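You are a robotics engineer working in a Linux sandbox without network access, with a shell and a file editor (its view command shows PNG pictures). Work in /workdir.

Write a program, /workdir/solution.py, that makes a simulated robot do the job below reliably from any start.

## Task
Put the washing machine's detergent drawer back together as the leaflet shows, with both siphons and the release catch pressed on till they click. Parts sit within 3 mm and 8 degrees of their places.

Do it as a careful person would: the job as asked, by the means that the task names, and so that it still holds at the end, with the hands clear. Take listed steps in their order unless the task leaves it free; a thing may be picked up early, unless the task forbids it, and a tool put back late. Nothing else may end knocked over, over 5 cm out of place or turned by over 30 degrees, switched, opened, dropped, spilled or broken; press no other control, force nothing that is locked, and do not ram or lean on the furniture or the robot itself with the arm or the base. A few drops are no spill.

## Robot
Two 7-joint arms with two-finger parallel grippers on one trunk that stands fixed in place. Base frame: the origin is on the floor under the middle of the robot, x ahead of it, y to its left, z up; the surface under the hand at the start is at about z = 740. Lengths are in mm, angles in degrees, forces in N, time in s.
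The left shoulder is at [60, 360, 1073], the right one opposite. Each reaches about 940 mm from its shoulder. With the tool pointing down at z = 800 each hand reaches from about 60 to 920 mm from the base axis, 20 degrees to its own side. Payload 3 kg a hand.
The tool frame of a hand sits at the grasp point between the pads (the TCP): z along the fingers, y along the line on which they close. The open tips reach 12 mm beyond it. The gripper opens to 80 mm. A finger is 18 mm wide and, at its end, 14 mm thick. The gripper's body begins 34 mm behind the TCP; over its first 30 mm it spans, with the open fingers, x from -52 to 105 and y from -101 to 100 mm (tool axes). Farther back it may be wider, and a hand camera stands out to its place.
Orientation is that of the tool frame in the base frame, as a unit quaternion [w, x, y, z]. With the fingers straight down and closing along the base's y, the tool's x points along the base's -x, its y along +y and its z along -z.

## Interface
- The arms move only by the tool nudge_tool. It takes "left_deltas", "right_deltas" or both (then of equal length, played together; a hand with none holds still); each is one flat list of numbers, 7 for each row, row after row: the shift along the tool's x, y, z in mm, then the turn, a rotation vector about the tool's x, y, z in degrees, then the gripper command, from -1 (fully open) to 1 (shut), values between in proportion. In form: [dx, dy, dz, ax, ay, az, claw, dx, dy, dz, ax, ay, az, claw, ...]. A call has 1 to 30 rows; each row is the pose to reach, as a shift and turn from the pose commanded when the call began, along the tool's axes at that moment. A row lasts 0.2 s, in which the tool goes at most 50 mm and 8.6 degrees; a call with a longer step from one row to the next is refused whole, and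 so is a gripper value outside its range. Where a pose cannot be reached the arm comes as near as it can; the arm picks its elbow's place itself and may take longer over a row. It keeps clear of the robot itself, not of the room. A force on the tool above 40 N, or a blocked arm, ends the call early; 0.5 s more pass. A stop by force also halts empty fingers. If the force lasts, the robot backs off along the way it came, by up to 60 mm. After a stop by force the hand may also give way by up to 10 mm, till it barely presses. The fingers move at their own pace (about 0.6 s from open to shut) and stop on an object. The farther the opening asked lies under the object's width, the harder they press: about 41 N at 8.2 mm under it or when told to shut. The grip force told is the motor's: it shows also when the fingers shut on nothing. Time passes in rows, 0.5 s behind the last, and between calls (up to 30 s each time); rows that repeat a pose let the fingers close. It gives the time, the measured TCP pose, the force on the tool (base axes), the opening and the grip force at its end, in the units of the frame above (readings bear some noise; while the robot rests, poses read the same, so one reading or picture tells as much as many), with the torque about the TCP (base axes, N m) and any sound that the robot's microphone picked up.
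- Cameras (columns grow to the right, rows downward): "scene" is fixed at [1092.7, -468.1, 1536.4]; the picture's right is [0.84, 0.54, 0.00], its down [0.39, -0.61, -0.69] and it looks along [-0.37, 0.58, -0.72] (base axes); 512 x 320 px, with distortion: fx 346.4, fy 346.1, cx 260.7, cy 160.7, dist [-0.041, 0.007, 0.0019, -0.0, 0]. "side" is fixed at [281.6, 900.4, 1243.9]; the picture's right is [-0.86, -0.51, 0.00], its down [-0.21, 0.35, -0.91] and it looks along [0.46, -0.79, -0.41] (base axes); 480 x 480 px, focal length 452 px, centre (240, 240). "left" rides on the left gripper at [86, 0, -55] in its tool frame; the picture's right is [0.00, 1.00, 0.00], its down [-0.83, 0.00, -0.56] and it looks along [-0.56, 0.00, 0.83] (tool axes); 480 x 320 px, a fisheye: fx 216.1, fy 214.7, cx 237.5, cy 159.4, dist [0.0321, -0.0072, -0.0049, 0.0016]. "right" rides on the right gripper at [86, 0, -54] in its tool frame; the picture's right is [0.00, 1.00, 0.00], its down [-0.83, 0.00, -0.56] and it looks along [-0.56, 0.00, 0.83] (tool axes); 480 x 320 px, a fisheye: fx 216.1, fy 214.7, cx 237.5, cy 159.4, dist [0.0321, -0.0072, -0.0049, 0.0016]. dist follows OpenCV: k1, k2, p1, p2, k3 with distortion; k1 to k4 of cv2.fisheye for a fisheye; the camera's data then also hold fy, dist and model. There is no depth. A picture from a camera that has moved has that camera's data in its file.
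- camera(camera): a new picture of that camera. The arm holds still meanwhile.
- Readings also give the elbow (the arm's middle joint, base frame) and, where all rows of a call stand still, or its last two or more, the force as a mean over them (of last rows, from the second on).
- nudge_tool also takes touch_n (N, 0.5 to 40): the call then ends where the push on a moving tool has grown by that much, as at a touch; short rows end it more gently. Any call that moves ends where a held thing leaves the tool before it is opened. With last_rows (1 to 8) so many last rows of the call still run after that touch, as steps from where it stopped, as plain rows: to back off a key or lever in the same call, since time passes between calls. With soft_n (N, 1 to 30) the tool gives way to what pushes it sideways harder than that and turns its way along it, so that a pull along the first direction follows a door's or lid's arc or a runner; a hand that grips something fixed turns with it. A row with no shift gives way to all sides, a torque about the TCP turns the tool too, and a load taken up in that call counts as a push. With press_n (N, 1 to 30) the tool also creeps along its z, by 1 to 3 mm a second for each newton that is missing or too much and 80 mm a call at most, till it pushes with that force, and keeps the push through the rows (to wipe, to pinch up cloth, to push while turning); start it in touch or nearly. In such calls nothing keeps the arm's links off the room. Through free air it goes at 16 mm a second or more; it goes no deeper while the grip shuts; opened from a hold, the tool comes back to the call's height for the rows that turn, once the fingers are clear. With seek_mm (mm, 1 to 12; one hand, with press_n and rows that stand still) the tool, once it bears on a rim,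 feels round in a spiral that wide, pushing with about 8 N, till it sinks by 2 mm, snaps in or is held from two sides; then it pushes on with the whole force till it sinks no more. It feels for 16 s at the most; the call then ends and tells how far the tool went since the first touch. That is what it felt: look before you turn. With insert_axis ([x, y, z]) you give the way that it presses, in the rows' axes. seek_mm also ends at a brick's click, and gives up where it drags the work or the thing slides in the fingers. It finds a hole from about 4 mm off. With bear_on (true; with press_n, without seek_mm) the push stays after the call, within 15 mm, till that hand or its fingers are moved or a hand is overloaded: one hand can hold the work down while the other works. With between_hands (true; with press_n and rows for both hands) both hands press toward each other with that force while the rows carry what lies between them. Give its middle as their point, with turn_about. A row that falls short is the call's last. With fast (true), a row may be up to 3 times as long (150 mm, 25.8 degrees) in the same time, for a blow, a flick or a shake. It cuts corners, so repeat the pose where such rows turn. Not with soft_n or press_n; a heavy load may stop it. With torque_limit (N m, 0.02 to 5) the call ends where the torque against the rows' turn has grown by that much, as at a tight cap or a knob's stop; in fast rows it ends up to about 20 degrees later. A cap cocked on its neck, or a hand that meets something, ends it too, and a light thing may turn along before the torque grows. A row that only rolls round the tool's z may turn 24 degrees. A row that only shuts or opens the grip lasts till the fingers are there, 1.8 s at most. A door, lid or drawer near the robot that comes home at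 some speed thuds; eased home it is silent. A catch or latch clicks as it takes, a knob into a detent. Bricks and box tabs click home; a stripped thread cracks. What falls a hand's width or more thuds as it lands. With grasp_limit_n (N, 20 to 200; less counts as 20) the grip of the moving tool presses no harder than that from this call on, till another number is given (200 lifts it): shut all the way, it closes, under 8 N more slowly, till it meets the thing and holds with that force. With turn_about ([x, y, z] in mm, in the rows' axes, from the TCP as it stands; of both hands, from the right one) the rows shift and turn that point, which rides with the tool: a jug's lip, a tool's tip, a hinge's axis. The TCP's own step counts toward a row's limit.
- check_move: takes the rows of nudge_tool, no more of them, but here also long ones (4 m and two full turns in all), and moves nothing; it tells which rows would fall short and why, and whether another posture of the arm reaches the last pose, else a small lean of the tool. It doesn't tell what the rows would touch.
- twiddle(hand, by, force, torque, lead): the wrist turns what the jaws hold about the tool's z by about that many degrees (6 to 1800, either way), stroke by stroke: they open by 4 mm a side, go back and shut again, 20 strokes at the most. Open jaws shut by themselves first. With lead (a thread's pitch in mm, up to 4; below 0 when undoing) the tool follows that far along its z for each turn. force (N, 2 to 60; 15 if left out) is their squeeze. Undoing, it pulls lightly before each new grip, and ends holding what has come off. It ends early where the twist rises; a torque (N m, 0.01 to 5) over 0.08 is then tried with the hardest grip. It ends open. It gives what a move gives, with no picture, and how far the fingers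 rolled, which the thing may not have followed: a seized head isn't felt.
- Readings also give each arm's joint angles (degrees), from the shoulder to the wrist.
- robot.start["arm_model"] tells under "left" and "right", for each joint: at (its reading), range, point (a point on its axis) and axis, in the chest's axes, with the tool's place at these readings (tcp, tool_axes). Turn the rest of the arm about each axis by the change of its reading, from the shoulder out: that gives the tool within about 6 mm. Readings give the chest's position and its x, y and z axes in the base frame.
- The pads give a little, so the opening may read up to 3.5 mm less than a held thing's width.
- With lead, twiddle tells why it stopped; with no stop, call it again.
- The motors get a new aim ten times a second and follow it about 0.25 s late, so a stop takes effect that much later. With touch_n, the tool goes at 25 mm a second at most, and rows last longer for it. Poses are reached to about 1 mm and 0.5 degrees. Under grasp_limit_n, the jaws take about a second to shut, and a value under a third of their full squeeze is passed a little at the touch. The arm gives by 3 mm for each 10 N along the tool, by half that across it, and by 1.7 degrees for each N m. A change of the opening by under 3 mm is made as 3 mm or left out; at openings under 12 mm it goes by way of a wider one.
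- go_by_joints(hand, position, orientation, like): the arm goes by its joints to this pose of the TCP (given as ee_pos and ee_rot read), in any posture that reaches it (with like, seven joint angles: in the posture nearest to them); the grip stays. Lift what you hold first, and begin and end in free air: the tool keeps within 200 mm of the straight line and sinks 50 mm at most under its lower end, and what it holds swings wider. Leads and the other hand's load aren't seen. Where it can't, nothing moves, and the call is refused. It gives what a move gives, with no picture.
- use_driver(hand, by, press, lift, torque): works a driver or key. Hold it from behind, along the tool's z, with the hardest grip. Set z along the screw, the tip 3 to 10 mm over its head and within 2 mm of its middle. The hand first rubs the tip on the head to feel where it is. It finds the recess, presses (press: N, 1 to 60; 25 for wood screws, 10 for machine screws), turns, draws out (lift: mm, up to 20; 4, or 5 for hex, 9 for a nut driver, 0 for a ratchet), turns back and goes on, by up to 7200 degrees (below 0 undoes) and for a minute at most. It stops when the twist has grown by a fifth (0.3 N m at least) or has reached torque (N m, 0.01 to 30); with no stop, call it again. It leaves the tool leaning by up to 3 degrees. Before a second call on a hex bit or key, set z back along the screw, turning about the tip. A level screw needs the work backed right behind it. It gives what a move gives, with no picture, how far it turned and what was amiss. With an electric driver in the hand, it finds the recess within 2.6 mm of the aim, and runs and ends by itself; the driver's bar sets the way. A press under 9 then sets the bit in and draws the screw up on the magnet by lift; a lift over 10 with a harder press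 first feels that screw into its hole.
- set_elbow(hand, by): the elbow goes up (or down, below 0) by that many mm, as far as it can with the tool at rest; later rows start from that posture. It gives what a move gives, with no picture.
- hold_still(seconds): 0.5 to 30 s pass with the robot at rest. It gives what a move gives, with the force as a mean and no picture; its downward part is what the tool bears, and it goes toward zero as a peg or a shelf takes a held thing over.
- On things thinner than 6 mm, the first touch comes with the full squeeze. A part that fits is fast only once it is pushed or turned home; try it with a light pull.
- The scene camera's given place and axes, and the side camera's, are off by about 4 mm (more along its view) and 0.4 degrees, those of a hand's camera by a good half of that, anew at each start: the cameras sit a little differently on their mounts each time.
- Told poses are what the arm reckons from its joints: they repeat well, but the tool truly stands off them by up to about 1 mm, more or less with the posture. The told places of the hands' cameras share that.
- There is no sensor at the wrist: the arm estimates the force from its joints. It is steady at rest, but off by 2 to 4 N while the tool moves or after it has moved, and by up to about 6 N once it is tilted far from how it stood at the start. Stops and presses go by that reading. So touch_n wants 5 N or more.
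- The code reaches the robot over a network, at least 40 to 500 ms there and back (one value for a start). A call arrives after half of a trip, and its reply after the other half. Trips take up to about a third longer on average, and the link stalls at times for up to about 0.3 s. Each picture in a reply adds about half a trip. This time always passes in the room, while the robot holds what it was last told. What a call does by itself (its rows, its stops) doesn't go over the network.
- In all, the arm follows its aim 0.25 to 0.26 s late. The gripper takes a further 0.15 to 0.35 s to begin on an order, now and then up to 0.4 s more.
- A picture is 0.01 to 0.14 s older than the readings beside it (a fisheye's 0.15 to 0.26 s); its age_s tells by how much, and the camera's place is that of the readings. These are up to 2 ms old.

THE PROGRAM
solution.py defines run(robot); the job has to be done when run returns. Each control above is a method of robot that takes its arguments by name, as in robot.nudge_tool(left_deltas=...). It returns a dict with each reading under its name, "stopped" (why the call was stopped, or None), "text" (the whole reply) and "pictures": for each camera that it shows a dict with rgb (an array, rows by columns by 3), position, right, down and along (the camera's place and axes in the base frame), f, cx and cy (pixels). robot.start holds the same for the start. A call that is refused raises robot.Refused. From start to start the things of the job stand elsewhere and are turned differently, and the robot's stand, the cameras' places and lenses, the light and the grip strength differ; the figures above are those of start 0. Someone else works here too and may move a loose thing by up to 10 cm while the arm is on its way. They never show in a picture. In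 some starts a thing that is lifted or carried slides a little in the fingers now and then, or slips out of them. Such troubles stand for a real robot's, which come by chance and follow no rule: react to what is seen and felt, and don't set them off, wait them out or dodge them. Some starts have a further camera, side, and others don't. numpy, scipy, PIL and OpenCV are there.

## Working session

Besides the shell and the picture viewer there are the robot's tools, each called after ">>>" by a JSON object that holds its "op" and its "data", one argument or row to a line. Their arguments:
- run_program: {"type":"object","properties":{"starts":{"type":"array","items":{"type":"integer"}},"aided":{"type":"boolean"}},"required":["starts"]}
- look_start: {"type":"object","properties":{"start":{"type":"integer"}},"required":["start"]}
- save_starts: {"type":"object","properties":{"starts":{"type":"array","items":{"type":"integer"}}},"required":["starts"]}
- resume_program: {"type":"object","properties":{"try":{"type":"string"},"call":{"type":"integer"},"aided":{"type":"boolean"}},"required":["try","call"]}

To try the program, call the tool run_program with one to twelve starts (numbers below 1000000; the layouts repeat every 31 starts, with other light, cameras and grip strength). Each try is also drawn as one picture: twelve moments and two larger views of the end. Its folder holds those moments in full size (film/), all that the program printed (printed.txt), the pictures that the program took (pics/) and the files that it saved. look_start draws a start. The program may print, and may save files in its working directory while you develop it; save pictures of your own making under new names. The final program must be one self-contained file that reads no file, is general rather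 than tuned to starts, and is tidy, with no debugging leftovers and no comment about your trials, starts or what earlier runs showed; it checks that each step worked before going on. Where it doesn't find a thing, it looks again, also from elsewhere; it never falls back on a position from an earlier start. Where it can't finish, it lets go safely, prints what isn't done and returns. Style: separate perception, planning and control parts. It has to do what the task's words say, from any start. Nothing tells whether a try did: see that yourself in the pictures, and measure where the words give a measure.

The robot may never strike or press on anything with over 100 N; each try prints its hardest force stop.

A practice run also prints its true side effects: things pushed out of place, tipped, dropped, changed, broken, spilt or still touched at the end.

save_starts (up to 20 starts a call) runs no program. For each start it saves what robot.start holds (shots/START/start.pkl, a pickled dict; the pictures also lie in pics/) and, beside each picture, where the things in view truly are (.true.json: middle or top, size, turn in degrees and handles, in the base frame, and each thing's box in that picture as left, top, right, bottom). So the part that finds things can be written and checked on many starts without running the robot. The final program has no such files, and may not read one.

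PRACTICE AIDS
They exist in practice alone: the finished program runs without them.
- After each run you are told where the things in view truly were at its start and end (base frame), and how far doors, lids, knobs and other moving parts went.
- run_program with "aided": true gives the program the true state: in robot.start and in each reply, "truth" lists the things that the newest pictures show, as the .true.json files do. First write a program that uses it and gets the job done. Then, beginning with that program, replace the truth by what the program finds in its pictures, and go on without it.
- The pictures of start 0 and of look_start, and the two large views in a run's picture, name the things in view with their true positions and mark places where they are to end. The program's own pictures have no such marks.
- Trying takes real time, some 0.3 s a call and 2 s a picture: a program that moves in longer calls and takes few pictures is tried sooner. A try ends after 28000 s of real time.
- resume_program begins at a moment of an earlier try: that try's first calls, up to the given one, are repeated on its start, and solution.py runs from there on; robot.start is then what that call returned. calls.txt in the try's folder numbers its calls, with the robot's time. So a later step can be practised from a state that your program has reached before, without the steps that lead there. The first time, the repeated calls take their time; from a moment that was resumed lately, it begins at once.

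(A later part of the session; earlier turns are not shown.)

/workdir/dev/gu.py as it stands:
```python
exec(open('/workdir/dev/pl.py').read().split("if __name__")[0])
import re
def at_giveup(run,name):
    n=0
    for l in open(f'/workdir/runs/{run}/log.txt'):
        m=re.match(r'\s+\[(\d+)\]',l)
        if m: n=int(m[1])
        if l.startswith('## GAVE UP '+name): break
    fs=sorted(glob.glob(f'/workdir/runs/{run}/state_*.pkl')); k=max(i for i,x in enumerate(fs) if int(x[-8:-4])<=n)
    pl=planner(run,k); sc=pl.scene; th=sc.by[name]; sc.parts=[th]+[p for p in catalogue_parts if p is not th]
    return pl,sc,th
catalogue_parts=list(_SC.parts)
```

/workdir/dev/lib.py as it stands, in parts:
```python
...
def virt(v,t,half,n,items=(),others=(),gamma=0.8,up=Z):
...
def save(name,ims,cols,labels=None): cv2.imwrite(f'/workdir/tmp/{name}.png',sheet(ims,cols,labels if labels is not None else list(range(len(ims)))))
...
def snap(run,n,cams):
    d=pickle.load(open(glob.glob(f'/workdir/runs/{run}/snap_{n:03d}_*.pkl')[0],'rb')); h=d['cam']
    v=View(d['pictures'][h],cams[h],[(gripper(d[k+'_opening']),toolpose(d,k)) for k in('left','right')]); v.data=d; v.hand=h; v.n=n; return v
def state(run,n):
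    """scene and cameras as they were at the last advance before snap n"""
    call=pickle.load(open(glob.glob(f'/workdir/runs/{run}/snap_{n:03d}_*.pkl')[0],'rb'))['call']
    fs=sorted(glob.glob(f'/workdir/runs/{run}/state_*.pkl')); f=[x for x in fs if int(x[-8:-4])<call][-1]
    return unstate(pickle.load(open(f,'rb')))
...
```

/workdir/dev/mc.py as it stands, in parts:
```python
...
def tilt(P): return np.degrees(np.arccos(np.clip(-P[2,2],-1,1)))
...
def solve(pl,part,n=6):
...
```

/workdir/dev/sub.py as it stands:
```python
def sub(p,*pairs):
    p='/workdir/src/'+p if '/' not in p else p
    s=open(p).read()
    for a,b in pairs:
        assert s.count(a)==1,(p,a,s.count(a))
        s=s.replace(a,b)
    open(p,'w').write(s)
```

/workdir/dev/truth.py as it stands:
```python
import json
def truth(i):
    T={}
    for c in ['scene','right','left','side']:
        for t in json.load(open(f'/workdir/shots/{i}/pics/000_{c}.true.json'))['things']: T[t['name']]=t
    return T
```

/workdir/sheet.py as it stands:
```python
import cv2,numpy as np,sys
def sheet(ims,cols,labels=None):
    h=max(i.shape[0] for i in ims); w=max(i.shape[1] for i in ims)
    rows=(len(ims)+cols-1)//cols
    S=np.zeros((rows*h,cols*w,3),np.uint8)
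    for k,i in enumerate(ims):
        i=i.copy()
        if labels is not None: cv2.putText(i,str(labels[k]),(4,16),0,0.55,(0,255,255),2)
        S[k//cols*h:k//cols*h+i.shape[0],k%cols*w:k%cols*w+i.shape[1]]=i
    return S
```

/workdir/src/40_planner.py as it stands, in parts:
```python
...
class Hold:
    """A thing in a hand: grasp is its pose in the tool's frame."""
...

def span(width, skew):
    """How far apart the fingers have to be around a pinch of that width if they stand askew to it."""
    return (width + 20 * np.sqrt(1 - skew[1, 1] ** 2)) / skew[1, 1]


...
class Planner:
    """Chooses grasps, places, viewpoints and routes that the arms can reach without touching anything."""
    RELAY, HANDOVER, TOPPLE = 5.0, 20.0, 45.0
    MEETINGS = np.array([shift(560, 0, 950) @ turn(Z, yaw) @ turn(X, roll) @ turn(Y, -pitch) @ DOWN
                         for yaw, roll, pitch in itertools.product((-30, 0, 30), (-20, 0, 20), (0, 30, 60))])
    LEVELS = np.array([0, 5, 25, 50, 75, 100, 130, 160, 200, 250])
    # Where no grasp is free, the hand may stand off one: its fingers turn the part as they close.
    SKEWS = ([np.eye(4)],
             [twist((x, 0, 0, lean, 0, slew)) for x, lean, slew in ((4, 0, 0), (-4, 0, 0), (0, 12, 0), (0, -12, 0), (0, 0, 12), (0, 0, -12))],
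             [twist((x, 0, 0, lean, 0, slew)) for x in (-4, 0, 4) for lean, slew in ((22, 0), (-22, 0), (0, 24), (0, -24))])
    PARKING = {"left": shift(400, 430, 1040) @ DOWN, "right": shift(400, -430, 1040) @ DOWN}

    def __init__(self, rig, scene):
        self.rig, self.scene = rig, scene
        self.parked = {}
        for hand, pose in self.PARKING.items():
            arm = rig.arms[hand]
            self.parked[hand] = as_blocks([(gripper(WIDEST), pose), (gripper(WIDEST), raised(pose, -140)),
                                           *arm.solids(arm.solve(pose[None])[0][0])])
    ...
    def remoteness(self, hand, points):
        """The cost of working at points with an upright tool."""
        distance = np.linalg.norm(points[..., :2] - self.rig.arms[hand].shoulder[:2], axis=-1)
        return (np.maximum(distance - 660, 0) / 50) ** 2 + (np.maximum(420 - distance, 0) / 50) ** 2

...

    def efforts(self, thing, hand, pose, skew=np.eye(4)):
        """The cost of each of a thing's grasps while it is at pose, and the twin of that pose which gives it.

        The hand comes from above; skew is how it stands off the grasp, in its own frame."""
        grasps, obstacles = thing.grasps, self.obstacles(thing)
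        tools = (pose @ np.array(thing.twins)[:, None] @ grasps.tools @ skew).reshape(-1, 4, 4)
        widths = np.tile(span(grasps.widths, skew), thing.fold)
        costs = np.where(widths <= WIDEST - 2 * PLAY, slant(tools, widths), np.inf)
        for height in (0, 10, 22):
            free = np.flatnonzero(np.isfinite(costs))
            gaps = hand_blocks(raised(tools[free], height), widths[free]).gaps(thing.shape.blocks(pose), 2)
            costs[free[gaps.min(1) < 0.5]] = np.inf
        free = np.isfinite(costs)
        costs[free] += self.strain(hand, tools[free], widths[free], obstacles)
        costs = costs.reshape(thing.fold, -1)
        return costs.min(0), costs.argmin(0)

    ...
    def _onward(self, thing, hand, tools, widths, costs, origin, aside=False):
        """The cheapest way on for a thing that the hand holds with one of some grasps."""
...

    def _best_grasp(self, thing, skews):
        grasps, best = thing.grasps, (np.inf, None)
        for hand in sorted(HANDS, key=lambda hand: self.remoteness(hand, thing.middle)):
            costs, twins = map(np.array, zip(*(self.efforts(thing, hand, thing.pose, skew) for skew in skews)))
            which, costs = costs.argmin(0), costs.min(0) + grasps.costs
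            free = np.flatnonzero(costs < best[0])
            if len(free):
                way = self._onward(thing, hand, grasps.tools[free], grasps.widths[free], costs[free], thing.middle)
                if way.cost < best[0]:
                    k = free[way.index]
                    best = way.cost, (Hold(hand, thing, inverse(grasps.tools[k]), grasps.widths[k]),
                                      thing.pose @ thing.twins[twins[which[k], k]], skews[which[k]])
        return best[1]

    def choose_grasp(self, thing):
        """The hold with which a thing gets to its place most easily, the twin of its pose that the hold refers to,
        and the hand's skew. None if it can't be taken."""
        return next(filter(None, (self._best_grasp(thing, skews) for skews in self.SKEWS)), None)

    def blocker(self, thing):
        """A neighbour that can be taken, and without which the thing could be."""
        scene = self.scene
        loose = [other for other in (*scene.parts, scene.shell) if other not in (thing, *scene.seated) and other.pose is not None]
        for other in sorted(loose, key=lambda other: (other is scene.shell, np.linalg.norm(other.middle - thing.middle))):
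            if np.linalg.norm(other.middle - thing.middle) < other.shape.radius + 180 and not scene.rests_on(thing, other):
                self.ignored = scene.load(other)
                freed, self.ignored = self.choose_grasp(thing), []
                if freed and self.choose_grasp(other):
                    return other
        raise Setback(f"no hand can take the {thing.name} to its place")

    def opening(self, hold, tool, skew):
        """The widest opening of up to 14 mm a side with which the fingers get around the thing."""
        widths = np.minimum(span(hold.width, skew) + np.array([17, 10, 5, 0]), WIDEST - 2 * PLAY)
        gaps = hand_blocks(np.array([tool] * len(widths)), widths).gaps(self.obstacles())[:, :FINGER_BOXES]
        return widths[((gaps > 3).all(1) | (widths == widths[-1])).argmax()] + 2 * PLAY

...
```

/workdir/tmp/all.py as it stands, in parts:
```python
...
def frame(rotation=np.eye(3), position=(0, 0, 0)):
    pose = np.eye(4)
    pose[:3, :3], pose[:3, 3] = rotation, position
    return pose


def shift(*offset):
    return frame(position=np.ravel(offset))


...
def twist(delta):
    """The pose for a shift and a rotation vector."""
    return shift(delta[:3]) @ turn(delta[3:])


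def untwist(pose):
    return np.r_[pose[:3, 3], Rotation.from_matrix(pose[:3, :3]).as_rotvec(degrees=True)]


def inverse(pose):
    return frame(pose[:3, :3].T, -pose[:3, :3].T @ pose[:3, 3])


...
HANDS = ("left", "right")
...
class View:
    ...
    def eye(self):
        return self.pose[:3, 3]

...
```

```bash
cd /workdir && time python dev/t41.py && python dev/t42.py
```

```text
017_start86 blue siphon [865.85 -17.09 749.45] 90.0 leaflet [948.31  85.01] dist [np.float64(890.0), np.float64(876.0)] 
  here 11520 slant 576 free 382 | left ik 0 ok 0 min inf | right ik 0 ok 0 min inf
017_start90 green siphon [869.6  -38.19 749.  ] 90.0 leaflet [938.92  -3.1 ] dist [np.float64(902.0), np.float64(871.0)] 
  here 11520 slant 532 free 18 | left ik 0 ok 0 min inf | right ik 0 ok 0 min inf
017_start93 blue siphon [881.06  48.32 748.  ] 90.0 leaflet [952.24 104.93] dist [np.float64(878.0), np.float64(917.0)] 
  here 11520 slant 392 free 192 | left ik 0 ok 0 min inf | right ik 0 ok 0 min inf
017_start91 blue siphon [931.28 423.51 750.44] 83.0 leaflet [924.02  94.13] dist [np.float64(874.0), np.float64(1172.0)] 
  here 11520 slant 120 free 120 | left ik 0 ok 0 min inf | right ik 0 ok 0 min inf
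017_start87 sieve [ 991.9  -251.88  775.19] 101.0 leaflet [958.64 -29.96] dist [np.float64(1115.0), np.float64(938.0)] 
  here 4740 slant 1092 free 30 | left ik 0 ok 0 min inf | right ik 0 ok 0 min inf
017_start89 gate [ 917.15 -307.47  746.75] 88.0 leaflet [982.49 -83.1 ] dist [np.float64(1086.0), np.float64(859.0)] 
  here 4740 slant 68 free 0
017_start90 gate [ 889.53 -130.08  743.76] 85.0 leaflet [938.92  -3.1 ] dist [np.float64(963.0), np.float64(861.0)] 
  here 4740 slant 54 free 0
016_start83 sieve [ 910.08 -183.22  744.43] 85.0 leaflet [948.86  99.31] dist [np.float64(1009.0), np.float64(868.0)] 
  here 4740 slant 64 free 18 | left ik 0 ok 0 min inf | right ik 0 ok 0 min inf
017_start89 release catch [573.72 -29.53 755.57] 15.0 leaflet [982.49 -83.1 ] dist [np.float64(645.0), np.float64(611.0)] 
  here 3224 slant 592 free 0
86 left L 719 w [  84.03   26.06 -206.95] | all 705 tilt 80 w19 | slant 711 tilt 40 w19 | free 711 tilt 40 w19 
    [[  12.   85.   26.   44.   -7.   18. -208.]
 [  12.   85.   26.   44.   -7.   18. -208.]] [False False] [0.04 0.04]
86 right L 719 w [  83.63  -27.24 -207.04] | all 697 tilt 48 w19 | slant 703 tilt 45 w29 | free 703 tilt 45 w29 
    [[   3.   87.   38.   50.  -22.   11. -208.]
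 [   3.   87.   38.   50.  -22.   11. -208.]] [False False] [0.03 0.03]
90 right L 719 w [  85.5  -20.7 -207. ] | all 688 tilt 60 w19 | slant 695 tilt 40 w19 | free 726 tilt 20 w19 
    [[  18.   89.    7.   27.    2.   48. -207.]
 [  18.   89.    7.   27.    2.   48. -207.]] [False False] [27.97 27.97]
93 left L 719 w [  87.48    9.28 -206.96] | all 699 tilt 52 w19 | slant 723 tilt 30 w29 | free 723 tilt 30 w29 
    [[ 16.  90.  12.  27.   6.  38. -35.]
 [ 16.  90.  12.  27.   6.  38. -35.]] [False False] [21.09 21.09]
91 left L 719 w [  87.75    6.07 -206.92] | all 692 tilt 77 w19 | slant 777 tilt 16 w29 | free 777 tilt 16 w29 
    [[   1.   93.  -15.   27.   -0.   69. -131.]
 [   1.   93.  -15.   27.   -0.   69.   49.]] [False False] [171.47 171.33]
83 right L 719 w [  86.66  -14.93 -206.97] | all 695 tilt 50 w57 | slant 771 tilt 45 w32 | free 802 tilt 5 w32 
    [[ 9. 93.  4. 27. -0. 77. 69.]
 [ 9. 93.  4. 27. -0. 76. 69.]] [False False] [212.15 212.55]
[[-164.  -99. -164.    6. -164.  -33. -209.]
 [ 164.   99.  164.  174.  164.  179.  119.]]
real	0m5.147s
user	0m4.066s
sys	0m0.829s
```

View /workdir/tmp/a.png

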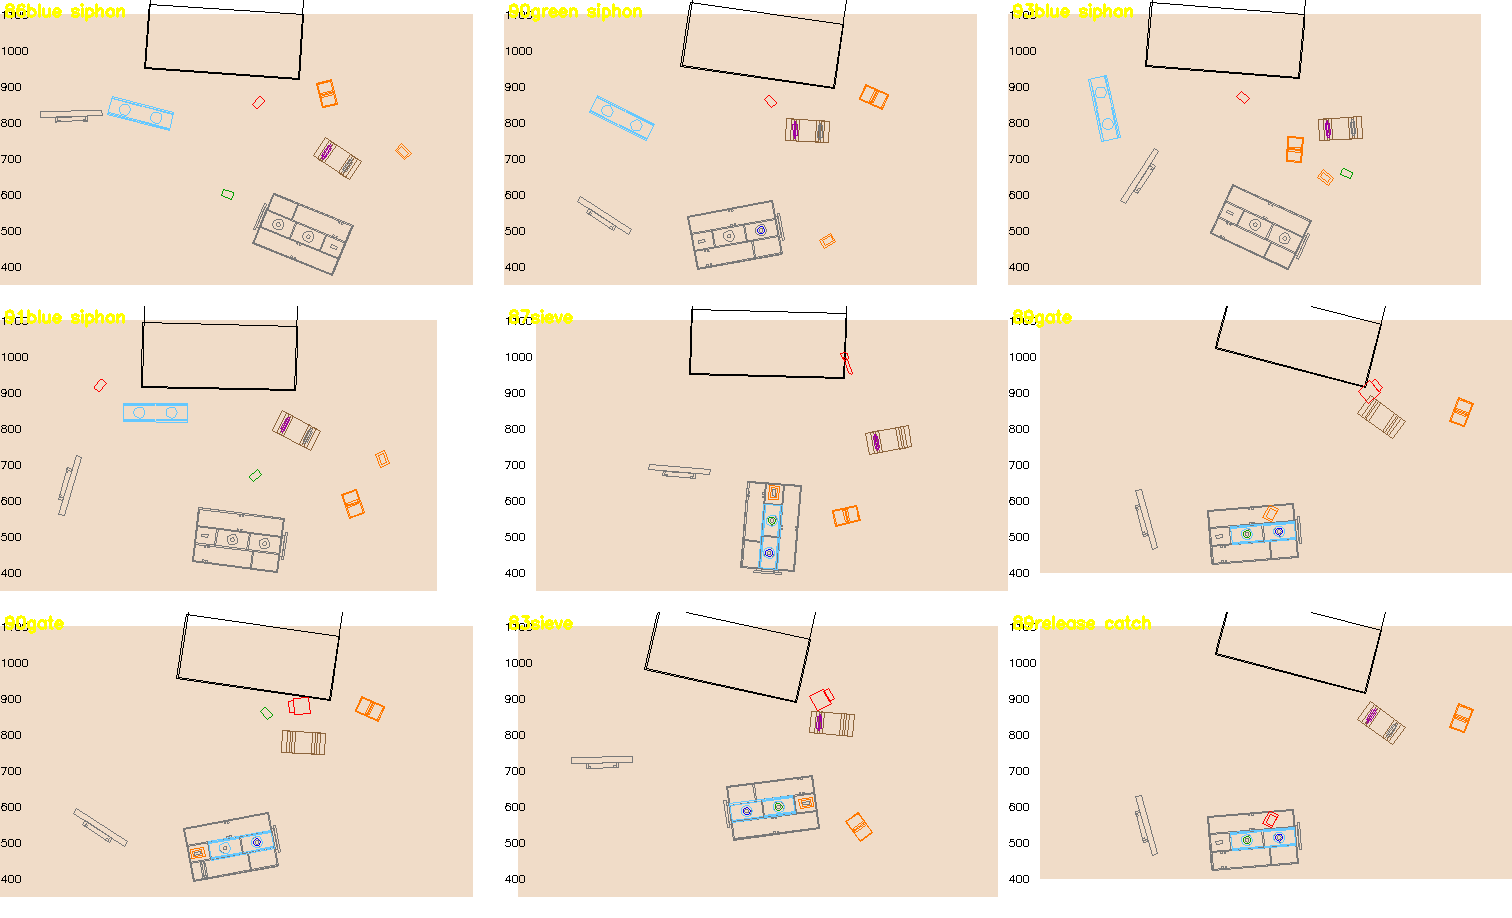

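```bash
cd /workdir && cp -r src src_bak_ctx5 && cat > tmp/ed.py <<'EOF'
exec(open('dev/sub.py').read())
sub('40_planner.py',
('''def span(width, skew):
    """How far apart the fingers have to be around a pinch of that width if they stand askew to it."""
    return (width + 20 * np.sqrt(1 - skew[1, 1] ** 2)) / skew[1, 1]
''','''def skewing(tools, offset, lean, slew):
    """How each tool stands off its pose, in its own frame: along its x, turned about its x and about the vertical."""
    skews = np.tile(shift(offset, 0, 0), (len(tools), 1, 1))
    skews[:, :3, :3] = Rotation.from_rotvec(lean * X + slew * tools[:, 2, :3], degrees=True).as_matrix()
    return skews


def span(width, skew):
    """How far apart the fingers have to be around a pinch of that width if they stand askew to it."""
    return (width + 20 * np.hypot(skew[..., 0, 1], skew[..., 2, 1])) / skew[..., 1, 1]
'''),
('''    # Where no grasp is free, the hand may stand off one: its fingers turn the part as they close.
    SKEWS = ([np.eye(4)],
             [twist((x, 0, 0, lean, 0, slew)) for x, lean, slew in ((4, 0, 0), (-4, 0, 0), (0, 12, 0), (0, -12, 0), (0, 0, 12), (0, 0, -12))],
             [twist((x, 0, 0, lean, 0, slew)) for x in (-4, 0, 4) for lean, slew in ((22, 0), (-22, 0), (0, 24), (0, -24))])
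''','''    # Where no grasp is easy, the hand may stand off one: its fingers turn the part as they close.
    # Each row is a cost and the arguments of skewing.
    SKEWS = sorted((2 * abs(offset) + 0.6 * abs(lean) + 0.4 * abs(slew), offset, lean, slew) for offset in (0, -4, 4)
                   for lean, slew in (*((a, 0) for a in (0, -12, 12, -22, 22)), *((0, a) for a in (-12, 12, -24, 24, -36, 36))))
'''),
('''    def efforts(self, thing, hand, pose, skew=np.eye(4)):
        """The cost of each of a thing's grasps while it is at pose, and the twin of that pose which gives it.

        The hand comes from above; skew is how it stands off the grasp, in its own frame."""
        grasps, obstacles = thing.grasps, self.obstacles(thing)
        tools = (pose @ np.array(thing.twins)[:, None] @ grasps.tools @ skew).reshape(-1, 4, 4)
        widths = np.tile(span(grasps.widths, skew), thing.fold)
''','''    def efforts(self, thing, hand, pose, skew=(0, 0, 0)):
        """The cost of each of a thing's grasps, from above, while it is at pose, and the twin of that pose which gives it."""
        grasps, obstacles = thing.grasps, self.obstacles(thing)
        tools = (pose @ np.array(thing.twins)[:, None] @ grasps.tools).reshape(-1, 4, 4)
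        skews = skewing(tools, *skew)
        tools, widths = tools @ skews, span(np.tile(grasps.widths, thing.fold), skews)
'''),
('''    def _best_grasp(self, thing, skews):
        grasps, best = thing.grasps, (np.inf, None)
        for hand in sorted(HANDS, key=lambda hand: self.remoteness(hand, thing.middle)):
            costs, twins = map(np.array, zip(*(self.efforts(thing, hand, thing.pose, skew) for skew in skews)))
            which, costs = costs.argmin(0), costs.min(0) + grasps.costs
            free = np.flatnonzero(costs < best[0])
            if len(free):
                way = self._onward(thing, hand, grasps.tools[free], grasps.widths[free], costs[free], thing.middle)
                if way.cost < best[0]:
                    k = free[way.index]
                    best = way.cost, (Hold(hand, thing, inverse(grasps.tools[k]), grasps.widths[k]),
                                      thing.pose @ thing.twins[twins[which[k], k]], skews[which[k]])
        return best[1]

    def choose_grasp(self, thing):
        """The hold with which a thing gets to its place most easily, the twin of its pose that the hold refers to,
        and the hand's skew. None if it can't be taken."""
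        return next(filter(None, (self._best_grasp(thing, skews) for skews in self.SKEWS)), None)
''','''    def choose_grasp(self, thing):
        """The hold with which a thing gets to its place most easily, the twin of its pose that the hold refers to,
        and the hand's skew. None if it can't be taken."""
        grasps, options, easiest, best = thing.grasps, {hand: [] for hand in HANDS}, np.inf, (np.inf, None)
        for (penalty, *skew), hand in itertools.product(self.SKEWS, HANDS):
            if penalty == 0 or penalty + 2 < easiest:
                costs, twins = self.efforts(thing, hand, thing.pose, skew)
                options[hand].append((costs + penalty, twins))
                easiest = min(easiest, costs.min() + penalty)
        for hand in sorted(HANDS, key=lambda hand: self.remoteness(hand, thing.middle)):
            costs, twins = map(np.array, zip(*options[hand]))
            which, costs = costs.argmin(0), costs.min(0) + grasps.costs
            free = np.flatnonzero(costs < best[0])
            if len(free):
                way = self._onward(thing, hand, grasps.tools[free], grasps.widths[free], costs[free], thing.middle)
                if way.cost < best[0]:
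                    k = free[way.index]
                    pose = thing.pose @ thing.twins[twins[which[k], k]]
                    skew = skewing(pose @ grasps.tools[[k]], *self.SKEWS[which[k]][1:])[0]
                    best = way.cost, (Hold(hand, thing, inverse(grasps.tools[k]), grasps.widths[k]), pose, skew)
        return best[1]
'''))
EOF
python tmp/ed.py && cat > dev/t43.py <<'EOF'
exec(open('/workdir/dev/gu.py').read())
exec(open('/workdir/dev/mc.py').read().split("if __name__")[0].split('\n',2)[2])
CASES=[('017_start86','blue siphon'),('017_start90','green siphon'),('017_start93','blue siphon'),('017_start91','blue siphon'),('017_start89','gate'),('017_start90','gate'),('016_start83','sieve'),('017_start89','release catch')]
if __name__=='__main__':
  for run,name in CASES:
    pl,sc,th=at_giveup(run,name); t=time.time()
    c=pl.choose_grasp(th)
    if c:
        hold,pose,skew=c; G=pose@inverse(hold.grasp)@skew
        print(run,name,hold.hand,hold.width,'tilt',tilt(G).round(),untwist(skew).round(),pl.rig.arms[hold.hand].solve(G[None])[0].round(),f'{time.time()-t:.1f}s')
    else: print(run,name,None,f'{time.time()-t:.1f}s')
    t=time.time(); print('    ',solve(pl,th),f'{time.time()-t:.1f}s',flush=True)
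EOF
time python dev/t43.py
```

```text
Traceback (most recent call last):
  File "/workdir/dev/t43.py", line 2, in <module>
    exec(open('/workdir/dev/mc.py').read().split("if __name__")[0].split('\n',2)[2])
         ~~~~~~~~~~~~~~~~~~~~~~~~~~~~~~~~~~~~~~~~~~~~~~~~~~~~~~~~~~~~~~~~~~~~~~~^^^
IndexError: list index out of range

real	0m2.799s
user	0m2.246s
sys	0m0.552s
```

```bash
cd /workdir && python - <<'EOF'
s=open('dev/t43.py').read().replace('''exec(open('/workdir/dev/mc.py').read().split("if __name__")[0].split('\\n',2)[2])''','''exec(open('/workdir/dev/mc.py').read().split("\\nif __name__")[0].split('\\n',2)[2])''')
open('dev/t43.py','w').write(s)
EOF
time python dev/t43.py
```

```text
017_start86 blue siphon right 29 tilt 30.0 [ 0.  0.  0.  6. -0. 10.] [[ 21.  84.   3.  37.   6.  29. -17.]] 5.2s
     (True, ['r0Rw29:30/30skew[ 0.  6. 10.]', 'r0Lw19:30/60', 'r1Rw19:0/0']) 13.0s
017_start90 green siphon right 19 tilt 30.0 [ 0.  0.  0. 18. -0. 31.] [[ 24.  82.  -3.  42. -10.  28.  24.]] 6.9s
     (True, ['r0Rw19:30/30skew[ 0. 18. 31.]', 'r0Lw19:30/60', 'r1Lw19:0/0']) 30.3s
017_start93 blue siphon left 29 tilt 30.0 [  0.   0.   0. -12.   0. -21.] [[21. 86.  0. 35. -0. 30. -0.]] 5.0s
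     (True, ['r0Lw29:30/30skew[  0. -12. -21.]', 'r0Rw19:30/60', 'r1Rw19:0/0']) 12.8s
017_start91 blue siphon None 1.6s
     (False, ['STUCK']) 3.1s
017_start89 gate None 0.5s
     (False, ['STUCK']) 0.5s
017_start90 gate None 0.3s
     (False, ['STUCK']) 1.0s
016_start83 sieve None 0.6s
     (False, ['STUCK']) 1.2s
017_start89 release catch None 9.7s
     (False, ['STUCK']) 9.7s
real	1m44.380s
user	1m34.269s
sys	0m10.053s
```

```bash
cd /workdir && W=210 ./lg 017_start96 | grep -n "DROP\|GAVE" ; W=210 ./lg 017_start96 | awk '/DROP sieve/,/GAVE UP sieve/' | grep -v "^== \|choose_way" | head -50
```

```text
50:## DROP blue siphon [524.8 276.9 880.4 y-179.9 t2.2]
108:## DROP green siphon [690.4 -422.0 850.2 y136.5 t80.1]
152:## DROP cover [827.6 292.0 805.1 y-159.4 t0.1]
186:## DROP release catch [827.3 -159.4 839.4 y16.0 t0.4]
219:## DROP sieve [482.4 100.1 845.6 y-94.5 t0.2]
336:## GAVE UP sieve
344:## DROP gate [743.3 -193.8 847.1 y102.2 t9.6]
402:## DROP basket [557.5 -234.8 838.7 y18.9 t0.1]
433:## DROP front panel [700.5 388.1 868.7 y147.5 t0.3]
## DROP sieve [482.4 100.1 845.6 y-94.5 t0.2]
!! SETBACK the sieve slipped out of the fingers
-- doubts (shell (v91 v92)) -> False (<18246 c0.85 e0.70>) [518.9 21.7 740.5 y89.9 t0.0] err [-0.14 -0.3 0.54] tilt 0
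-- doubts (block (v91 v92)) -> False [786.3 -310.4 740.3 y105.7 t0.1] err [-0.67 -0.35 0.31] tilt 0
-- doubts (basket (v91 v92)) -> False [567.9 -271.3 739.3 y38.5 t0.2] err [ 1.01 -1.34 -0.24] tilt 0
-- doubts (gate (v91 v92)) -> False [777.3 -276.8 746.1 y106.5 t0.0] err [0.33 0.25 0.56] tilt 0
-- doubts (front panel (v91 v92)) -> False [691.6 455.1 739.2 y155.0 t0.2] err [-0.15 -0.56 -0.78] tilt 0
-- sightings (sieve (v91 v92)) -> () None
-- doubts (shell (v93 v94 v95 v96 v97 v98 v99 v100 v101 v102)) -> False (<15850 c0.84 e0.69>) [518.9 21.7 740.5 y89.9 t0.0] err [-0.14 -0.3 0.54] tilt 0
-- doubts (block (v93 v94 v95 v96 v97 v98 v99 v100 v101 v102)) -> False (<2663 c0.68 e0.64>) [786.3 -310.4 740.3 y105.7 t0.1] err [-0.67 -0.35 0.31] tilt 0
-- doubts (basket (v93 v94 v95 v96 v97 v98 v99 v100 v101 v102)) -> False (<1338 c0.64 e0.59>) [567.9 -271.3 739.3 y38.5 t0.2] err [ 1.01 -1.34 -0.24] tilt 0
-- doubts (gate (v93 v94 v95 v96 v97 v98 v99 v100 v101 v102)) -> False (<833 c0.92 e0.52>) [777.3 -276.8 746.1 y106.5 t0.0] err [0.33 0.25 0.56] tilt 0
-- doubts (front panel (v93 v94 v95 v96 v97 v98 v99 v100 v101 v102)) -> False (<3971 c0.77 e0.51>) [691.6 455.1 739.2 y155.0 t0.2] err [-0.15 -0.56 -0.78] tilt 0
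-- sightings (sieve (v93 v94 v95 v96 v97 v98 v99 v100 v101 v102) None) -> ([ 562. -257. 776.] [484. 91. 790.]) None
-- sightings (sieve (v103 v104 v105) 40) -> () None
-- scrutinise (sieve (v103 v104 v105)) -> False (<0 c-0.00 e0.21>) None
-- sightings (sieve (v106 v107 v108) 40) -> () None
-- scrutinise (sieve (v106 v107 v108)) -> False (<0 c0.00 e0.18>) None
!! SETBACK the sieve is not to be seen
-- doubts (shell (v109 v110 v111 v112 v113 v114 v115 v116 v117 v118)) -> False (<16006 c0.84 e0.66>) [518.9 21.7 740.5 y89.9 t0.0] err [-0.14 -0.3 0.54] tilt 0
-- doubts (block (v109 v110 v111 v112 v113 v114 v115 v116 v117 v118)) -> False (<2571 c0.69 e0.64>) [786.3 -310.4 740.3 y105.7 t0.1] err [-0.67 -0.35 0.31] tilt 0
-- doubts (basket (v109 v110 v111 v112 v113 v114 v115 v116 v117 v118)) -> False (<1323 c0.64 e0.59>) [567.9 -271.3 739.3 y38.5 t0.2] err [ 1.01 -1.34 -0.24] tilt 0
-- doubts (gate (v109 v110 v111 v112 v113 v114 v115 v116 v117 v118)) -> False (<840 c0.92 e0.53>) [777.3 -276.8 746.1 y106.5 t0.0] err [0.33 0.25 0.56] tilt 0
-- doubts (front panel (v109 v110 v111 v112 v113 v114 v115 v116 v117 v118)) -> False (<3999 c0.77 e0.55>) [691.6 455.1 739.2 y155.0 t0.2] err [-0.15 -0.56 -0.78] tilt 0
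-- sightings (sieve (v109 v110 v111 v112 v113 v114 v115 v116 v117 v118) None) -> ([ 562. -257. 776.] [484. 91. 790.]) None
-- sightings (sieve (v119 v120 v121) 40) -> () None
-- scrutinise (sieve (v119 v120 v121)) -> False (<-5 c-0.00 e0.27>) None
-- sightings (sieve (v122 v123 v124) 40) -> () None
-- scrutinise (sieve (v122 v123 v124)) -> False (<0 c0.00 e0.17>) None
!! SETBACK the sieve is not to be seen
-- doubts (shell (v125 v126 v127 v128 v129 v130 v131 v132 v133 v134)) -> False (<15939 c0.84 e0.69>) [518.9 21.7 740.5 y89.9 t0.0] err [-0.14 -0.3 0.54] tilt 0
-- doubts (block (v125 v126 v127 v128 v129 v130 v131 v132 v133 v134)) -> False (<2500 c0.68 e0.64>) [786.3 -310.4 740.3 y105.7 t0.1] err [-0.67 -0.35 0.31] tilt 0
-- doubts (basket (v125 v126 v127 v128 v129 v130 v131 v132 v133 v134)) -> False (<1338 c0.65 e0.59>) [567.9 -271.3 739.3 y38.5 t0.2] err [ 1.01 -1.34 -0.24] tilt 0
-- doubts (gate (v125 v126 v127 v128 v129 v130 v131 v132 v133 v134)) -> False (<830 c0.92 e0.51>) [777.3 -276.8 746.1 y106.5 t0.0] err [0.33 0.25 0.56] tilt 0
-- doubts (front panel (v125 v126 v127 v128 v129 v130 v131 v132 v133 v134)) -> False (<3987 c0.77 e0.56>) [691.6 455.1 739.2 y155.0 t0.2] err [-0.15 -0.56 -0.78] tilt 0
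-- sightings (sieve (v125 v126 v127 v128 v129 v130 v131 v132 v133 v134) None) -> ([ 562. -257. 776.] [484. 91. 790.]) None
-- sightings (sieve (v135 v136 v137) 40) -> () None
-- scrutinise (sieve (v135 v136 v137)) -> False (<-4 c-0.00 e0.27>) None
-- sightings (sieve (v138 v139 v140) 40) -> () None
-- scrutinise (sieve (v138 v139 v140)) -> False (<0 c0.00 e0.16>) None
!! SETBACK the sieve is not to be seen
-- doubts (shell (v141 v142 v143 v144 v145 v146 v147 v148 v149 v150)) -> False (<15831 c0.84 e0.66>) [518.9 21.7 740.5 y89.9 t0.0] err [-0.14 -0.3 0.54] tilt 0
-- doubts (block (v141 v142 v143 v144 v145 v146 v147 v148 v149 v150)) -> False (<2475 c0.67 e0.65>) [786.3 -310.4 740.3 y105.7 t0.1] err [-0.67 -0.35 0.31] tilt 0
-- doubts (basket (v141 v142 v143 v144 v145 v146 v147 v148 v149 v150)) -> False (<1300 c0.64 e0.58>) [567.9 -271.3 739.3 y38.5 t0.2] err [ 1.01 -1.34 -0.24] tilt 0
-- doubts (gate (v141 v142 v143 v144 v145 v146 v147 v148 v149 v150)) -> False (<834 c0.92 e0.52>) [777.3 -276.8 746.1 y106.5 t0.0] err [0.33 0.25 0.56] tilt 0
-- doubts (front panel (v141 v142 v143 v144 v145 v146 v147 v148 v149 v150)) -> False (<3979 c0.77 e0.55>) [691.6 455.1 739.2 y155.0 t0.2] err [-0.15 -0.56 -0.78] tilt 0
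-- sightings (sieve (v141 v142 v143 v144 v145 v146 v147 v148 v149 v150) None) -> ([ 562. -257. 776.] [484. 91. 790.]) None
-- sightings (sieve (v151 v152 v153) 40) -> () None
-- scrutinise (sieve (v151 v152 v153)) -> False (<-5 c-0.01 e0.21>) None
-- sightings (sieve (v154 v155 v156) 40) -> () None
```

```bash
cd /workdir && W=210 ./lg 017_start89 | awk '/DROP sieve/,/GAVE UP sieve/' | grep -v "^== \|choose_way" | head -32; echo ------; W=210 ./lg 017_start91 | awk '/DROP cover/,0' | grep -v "^== \|choose_way" | head -32
```

```text
## DROP sieve [822.8 -364.5 838.6 y-125.7 t0.1]
!! SETBACK the sieve slipped out of the fingers
-- doubts (shell (v98 v99)) -> False [518.9 21.1 739.4 y94.6 t0.3] err [ 0.31 0.12 -0.64] tilt 0
-- doubts (block (v98 v99)) -> False (<2726 c0.70 e0.58>) [842.0 -336.1 739.2 y54.0 t0.1] err [-3.04 0.92 -0.79] tilt 0
-- doubts (basket (v98 v99)) -> False (<2132 c0.95 e0.56>) [856.0 -557.8 741.4 y158.6 t0.3] err [-3.1 2.06 1.85] tilt 0
-- doubts (gate (v98 v99)) -> False (<659 c0.90 e0.56>) [862.8 -308.4 746.0 y57.3 t0.1] err [-3.12 0.64 0.52] tilt 0
-- doubts (release catch (v98 v99)) -> False [571.9 -31.8 745.0 y-29.4 t15.4] err [-1.28 -1.53 -1.43] tilt 90
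-- doubts (front panel (v98 v99)) -> False [556.7 323.5 739.2 y105.9 t0.2] err [ 0.13 0.17 -0.8 ] tilt 0
-- sightings (sieve (v98 v99)) -> ([ 777.94 -387.45 748. ] [ 783.94 -333.45 790. ]) None
-- sightings (sieve (v100 v101 v102) 40) -> ([ 777.94 -387.45 748. ] [ 753.94 -339.45 790. ]) None
-- scrutinise (sieve (v100 v101 v102)) -> True (<5373 c0.79 e0.31> <5568 c0.82 e0.47> <5373 c0.79 e0.31>) [776.8 -362.7 747.6 y78.2 t92.5] err [-0.96 0.12 -0.61] tilt 92
-- choose_grasp (sieve) -> (Hold(right sieve w32) [776.8 -362.7 747.6 y78.2 t92.5] [0.0 0.0 0.0 y0.0 t0.0])
-- track (sieve v103) -> True (<1843 c0.63 e0.38> <1891 c0.65 e0.38>) [777.4 -362.9 747.5 y78.2 t92.4] err [-0.28 -0.05 -0.68] tilt 92
-- track (sieve v104) -> True (<1628 c0.54 e0.44> <1760 c0.40 e0.31>) [777.0 -362.3 747.6 y79.0 t92.4] err [-0.27 0.6 -0.56] tilt 92
-- gauge (Hold(right sieve w32) (v105)) -> False ((0.25 0.25) ((0.24 74 [-0.4 -0.1 -0.4 0. 0.5 0.1] [0.8 0.3 0.6 0.5 0.7 0.4]))) [664.4 -274.3 760.0 y149.9 t84.8] err [-0.22 -0.07 -0.44] tilt 84
-- track (sieve v106) -> True (<1801 c0.86 e0.37> <1803 c0.86 e0.37>) [664.3 -274.1 741.6 y149.7 t84.7] err [-0.16 0.28 -0.7 ] tilt 85
-- choose_grasp (sieve) -> (Hold(left sieve w32) [664.3 -274.1 741.6 y149.7 t84.7] [0.0 0.0 0.0 y0.0 t0.0])
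-- track (sieve v107) -> False (<1192 c0.69 e0.16> <1191 c0.69 e0.16>) [664.3 -274.1 741.6 y149.7 t84.7] err [-0.16 0.28 -0.7 ] tilt 85
!! SETBACK the sieve is not where it was
-- doubts (shell (v108 v109)) -> False [518.9 21.1 739.4 y94.6 t0.3] err [ 0.31 0.12 -0.64] tilt 0
-- doubts (block (v108 v109)) -> False [842.0 -336.1 739.2 y54.0 t0.1] err [-3.04 -0.08 -0.79] tilt 0
-- doubts (basket (v108 v109)) -> False [856.0 -557.8 741.4 y158.6 t0.3] err [-3.1 2.06 1.85] tilt 0
-- doubts (gate (v108 v109)) -> False [862.8 -308.4 746.0 y57.3 t0.1] err [-3.12 -0.36 0.52] tilt 0
-- doubts (release catch (v108 v109)) -> False [571.9 -31.8 745.0 y-29.4 t15.4] err [-1.28 -1.53 -1.43] tilt 90
-- doubts (front panel (v108 v109)) -> False [556.7 323.5 739.2 y105.9 t0.2] err [ 0.13 0.17 -0.8 ] tilt 0
-- sightings (sieve (v108 v109)) -> ([ 639.84 -259.72 748. ] [ 675.84 -301.72 790. ] [ 597.84 -223.72 790. ]) None
-- sightings (sieve (v110 v111 v112) 40) -> ([ 639.84 -259.72 748. ]) None
-- scrutinise (sieve (v110 v111 v112)) -> True (<5523 c0.79 e0.45> <5523 c0.79 e0.45> <5501 c0.78 e0.44> <5489 c0.79 e0.41>) [664.4 -274.0 741.2 y148.8 t84.7] err [-0.07 0.36 -1.21] tilt 85
-- choose_grasp (sieve) -> (Hold(left sieve w32) [664.4 -274.0 741.2 y148.8 t84.7] [0.0 0.0 0.0 y0.0 t0.0])
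-- track (sieve v113) -> False (<1163 c0.69 e0.16> <1165 c0.69 e0.16>) [664.4 -274.0 741.2 y148.8 t84.7] err [-0.07 0.36 -1.21] tilt 85
!! SETBACK the sieve is not where it was
-- doubts (shell (v114 v115)) -> False [518.9 21.1 739.4 y94.6 t0.3] err [ 0.31 0.12 -0.64] tilt 0
------
## DROP cover [857.0 268.7 791.1 y89.7 t0.7]
!! SETBACK the cover slipped out of the fingers
-- doubts (shell (v48 v49)) -> False [500.1 39.1 739.1 y82.8 t0.3] err [ 0.38 0.06 -0.93] tilt 0
-- doubts (block (v48 v49)) -> False [805.5 -122.3 738.8 y62.3 t0.1] err [-0.49 0.7 -1.22] tilt 0
-- doubts (basket (v48 v49)) -> False [601.7 -278.5 740.1 y19.4 t0.2] err [-0.26 0.43 0.57] tilt 0
-- doubts (gate (v48 v49)) -> False [821.7 -91.5 745.8 y63.0 t0.1] err [-1.26 0.55 0.28] tilt 0
-- doubts (release catch (v48 v49)) -> False [726.3 -361.2 739.1 y20.7 t0.0] err [-0.69 0.83 -0.95] tilt 0
-- doubts (blue siphon (v48 v49)) -> False (<209 c0.66 e0.70>) [941.9 413.8 748.6 y58.3 t82.8] err [-0.72 -1.49 1.44] tilt 88
-- doubts (front panel (v48 v49)) -> False (<1096 c0.72 e0.39>) [654.8 513.8 740.7 y73.7 t0.1] err [-2.63 -0.59 0.71] tilt 0
-- doubts (sieve (v48 v49)) -> False [789.3 -153.8 745.5 y63.6 t0.1] err [-0.67 0.19 0.01] tilt 0
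-- sightings (cover (v48 v49)) -> ([859.32 258.47 748. ] [853.32 366.47 748. ]) None
-- sightings (cover (v50 v51 v52) 40) -> ([853.32 294.47 748. ]) None
-- scrutinise (cover (v50 v51 v52)) -> True (<14103 c0.89 e0.67> <14103 c0.89 e0.67> <14115 c0.89 e0.68> <14118 c0.89 e0.68>) [855.3 271.3 738.5 y92.9 t0.1] err [ 0.3 0.24 -1.5 ] tilt 0
-- choose_grasp (cover) -> (Hold(left cover w31) [855.3 271.3 738.5 y92.9 t0.1] [0.0 0.0 0.0 y0.0 t0.0])
-- track (cover v53) -> True (<7259 c0.91 e0.66> <7260 c0.91 e0.66>) [855.5 270.9 739.6 y93.0 t0.1] err [ 0.53 -0.13 -0.4 ] tilt 0
-- track (cover v54) -> True (<5370 c0.86 e0.59> <5323 c0.86 e0.44>) [855.5 271.0 739.5 y93.1 t0.2] err [ 0.47 -0.04 -0.49] tilt 0
!! SETBACK the cover slipped out of the fingers
-- doubts (shell (v55 v56)) -> False (<5645 c0.80 e0.66>) [500.1 39.1 739.1 y82.8 t0.3] err [ 0.38 0.06 -0.93] tilt 0
-- doubts (block (v55 v56)) -> False [805.5 -122.3 738.8 y62.3 t0.1] err [-0.49 0.7 -1.22] tilt 0
-- doubts (basket (v55 v56)) -> False [601.7 -278.5 740.1 y19.4 t0.2] err [-0.26 0.43 0.57] tilt 0
-- doubts (gate (v55 v56)) -> False (<563 c0.95 e0.51>) [821.7 -91.5 745.8 y63.0 t0.1] err [-1.26 0.55 0.28] tilt 0
-- doubts (release catch (v55 v56)) -> False [726.3 -361.2 739.1 y20.7 t0.0] err [-0.69 0.83 -0.95] tilt 0
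-- doubts (blue siphon (v55 v56)) -> False (<113 c0.66 e0.68>) [941.9 413.8 748.6 y58.3 t82.8] err [-0.72 -1.49 1.44] tilt 88
-- doubts (front panel (v55 v56)) -> False [654.8 513.8 740.7 y73.7 t0.1] err [-2.63 -0.59 0.71] tilt 0
-- doubts (sieve (v55 v56)) -> False [789.3 -153.8 745.5 y63.6 t0.1] err [-0.67 0.19 0.01] tilt 0
-- sightings (cover (v55 v56)) -> ([758.33 162.51 748. ]) None
-- sightings (cover (v57 v58 v59) 40) -> ([710.33 114.51 748. ] [806.33 210.51 748. ]) None
-- scrutinise (cover (v57 v58 v59)) -> True (<13491 c0.90 e0.67> <13491 c0.90 e0.67> <13468 c0.90 e0.67> <13437 c0.89 e0.67>) [760.2 164.1 739.0 y47.4 t0.0] err [ 0.16 0.08 -0.95] tilt 0
-- choose_grasp (cover) -> (Hold(left cover w31) [760.2 164.1 739.0 y-132.6 t0.0] [0.0 0.0 0.0 y0.0 t0.0])
-- track (cover v60) -> True (<7060 c0.90 e0.66> <7057 c0.90 e0.66>) [759.6 163.8 740.2 y-132.8 t0.1] err [-0.43 -0.19 0.17] tilt 0
-- track (cover v61) -> True (<5378 c0.89 e0.55> <5460 c0.91 e0.56>) [759.5 163.3 740.0 y-132.9 t0.2] err [-0.57 -0.66 -0.03] tilt 0
!! SETBACK the cover slipped out of the fingers
```

```bash
cd /workdir && W=260 ./lg 017_start91 | awk '/DROP cover/,0' | grep -v "^== \|choose_way\|doubts\|sightings" | sed -n 10,50p; cat > tmp/v.py <<'EOF'
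exec(open('/workdir/dev/lib.py').read())
ims=[];lab=[]
for run,ns,t in (('017_start96',(91,92,106,107,108),(480,95,770)),('017_start89',(106,107,113),(639,-259,748))):
    sc,cams=state(run,ns[-1])
    for n in ns:
        v=snap(run,n,cams); ims.append(virt(v,t,70,350)); lab.append(f'{run[-2:]} {n}')
save('a',ims,4,lab)
EOF
python tmp/v.py
```

```text
-- track (cover v60) -> True (<7060 c0.90 e0.66> <7057 c0.90 e0.66>) [759.6 163.8 740.2 y-132.8 t0.1] err [-0.43 -0.19 0.17] tilt 0
-- track (cover v61) -> True (<5378 c0.89 e0.55> <5460 c0.91 e0.56>) [759.5 163.3 740.0 y-132.9 t0.2] err [-0.57 -0.66 -0.03] tilt 0
!! SETBACK the cover slipped out of the fingers
-- scrutinise (cover (v64 v65 v66)) -> True (<13609 c0.89 e0.54> <13609 c0.89 e0.54> <13798 c0.90 e0.54> <13412 c0.88 e0.37>) [631.4 37.6 759.4 y-90.4 t179.9] err [-0.61 0.58 -0.65] tilt 180
-- choose_grasp (cover) -> (Hold(left cover w52) [631.4 37.6 759.4 y-90.4 t179.9] [0.0 0.0 0.0 y0.0 t0.0])
-- track (cover v67) -> True (<6907 c0.91 e0.48> <6909 c0.91 e0.49>) [630.4 36.8 759.6 y-90.6 t180.0] err [-1.55 -0.19 -0.44] tilt 180
-- track (cover v68) -> False (<6169 c0.91 e0.24> <6175 c0.91 e0.33>) [630.4 36.8 759.6 y-90.6 t180.0] err [-1.55 -0.19 -0.44] tilt 180
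-- track (cover v69) -> True (<6931 c0.91 e0.49> <6962 c0.92 e0.47>) [630.6 36.3 759.4 y-90.6 t180.0] err [-1.43 -0.67 -0.55] tilt 180
-- gauge (Hold(left cover w52) (v70)) -> True ((0.33 0.39) ((0.29 288 [-0.3 -0.3 1.3 -0.2 1.3 0.1] [0.4 0.1 0.3 0.5 0.2 0.1]))) [560.8 23.3 912.7 y-94.8 t106.5] err [-0.16 -1.31 0.91] tilt 105
-- gauge (Hold(right cover w31) (v71 v72)) -> True ((0.20 0.28) ((0.27 710 [ 2.8 0.1 -0.4 -0.2 -5.7 -0. ] [0.2 0.2 0.3 0.2 0.6 0.1]) (0.57 1341 [-0.2 0.5 -0.1 0.2 0.2 -0. ] [0.1 0.1 0.1 0.1 0.1 0. ]) [-0.5 -0.3 -0.6 -0.1 -0. -0. ])) [492.4 11.0 784.8 y82.9 t5.
-- gauge (Hold(right cover w31) (v73 v74)) -> False ((0.14 0.27) ((0.24 644 [ 2.2 -0.1 -0.7 0.3 -1.5 0.2] [0.3 0.2 0.3 0.2 0.7 0.1]) (0.58 1265 [ 0.1 -0.3 -0.4 0.2 0.2 -0. ] [0.1 0.1 0.1 0.1 0.1 0. ]) [ 0.1 0.2 -0.6 -0.1 0. -0. ])) [496.3 10.7 785.6 y82.8 t0.2
!! SETBACK the shell and the cover don't show clearly
-- locate (shell (v75 v76)) -> True (<11174 c0.74 e0.54>) [500.0 39.5 739.9 y82.8 t0.2] err [ 0.34 0.49 -0.14] tilt 0
-- gauge (Hold(right cover w31) (v77 v78)) -> False ((0.15 0.24) ((0.25 673 [ 2.3 -0. -1.2 -0. -4.6 0. ] [0.4 0.3 0.3 0.2 0.8 0.1]) (0.57 1296 [-0.2 0.4 -0.2 0.2 0.2 -0.1] [0.1 0.1 0.2 0.1 0.1 0. ]) [ 0.1 -0.4 -0.6 -0. 0. -0. ])) [496.3 10.8 797.8 y82.9 t0.1] 
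!! SETBACK the shell and the cover don't show clearly
-- locate (shell (v79 v80)) -> True (<11104 c0.74 e0.54>) [499.3 39.4 740.2 y82.7 t0.1] err [-0.46 0.43 0.24] tilt 0
-- gauge (Hold(right cover w31) (v81 v82)) -> False ((0.14 0.23) ((0.21 655 [ 2.1 -0. -1.4 -0. -2.1 0.1] [0.4 0.2 0.3 0.2 0.9 0.2]) (0.57 1292 [ 0.7 0.3 -0.2 0.3 0.2 0.1] [0.1 0.1 0.2 0.1 0.1 0. ]) [-0.1 -0.1 -0.9 -0. -0. -0. ])) [495.4 11.2 798.4 y82.9 t0.1] 
!! SETBACK the shell and the cover don't show clearly
-- locate (shell (v83 v84)) -> True (<11280 c0.74 e0.53>) [499.4 39.2 739.9 y82.7 t0.1] err [-0.39 0.22 -0.1 ] tilt 0
-- gauge (Hold(right cover w31) (v85 v86)) -> False ((0.12 0.23) ((0.23 652 [ 3.3 0.1 -2.3 -0.4 -3.9 -0. ] [0.3 0.2 0.3 0.2 0.7 0.1]) (0.56 1293 [ 0.5 0.8 -0.3 0.2 0.2 0.1] [0.1 0.1 0.2 0.1 0.1 0. ]) [ 0.1 -0.5 -0.9 -0. 0. -0. ])) [495.8 10.6 797.5 y82.9 t0.1]
!! SETBACK the shell and the cover don't show clearly
-- locate (shell (v87 v88)) -> True (<11062 c0.73 e0.54>) [499.5 39.5 740.5 y82.7 t0.1] err [-0.24 0.49 0.46] tilt 0
-- gauge (Hold(right cover w31) (v89 v90)) -> False ((0.11 0.22) ((0.20 665 [ 1.4 0. -1.4 0.4 -1.1 -0.2] [0.4 0.2 0.4 0.2 0.9 0.2]) (0.56 1298 [ 0.2 0.3 -0.3 0.2 0.2 0.1] [0.1 0.1 0.2 0.1 0.1 0. ]) [-0.2 -0.4 -0.7 -0. 0. -0. ])) [495.8 11.1 798.6 y82.3 t0.1] e
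!! SETBACK the shell and the cover don't show clearly
## GAVE UP cover
cpu 282.841658672 wall 1600.954846382141
```

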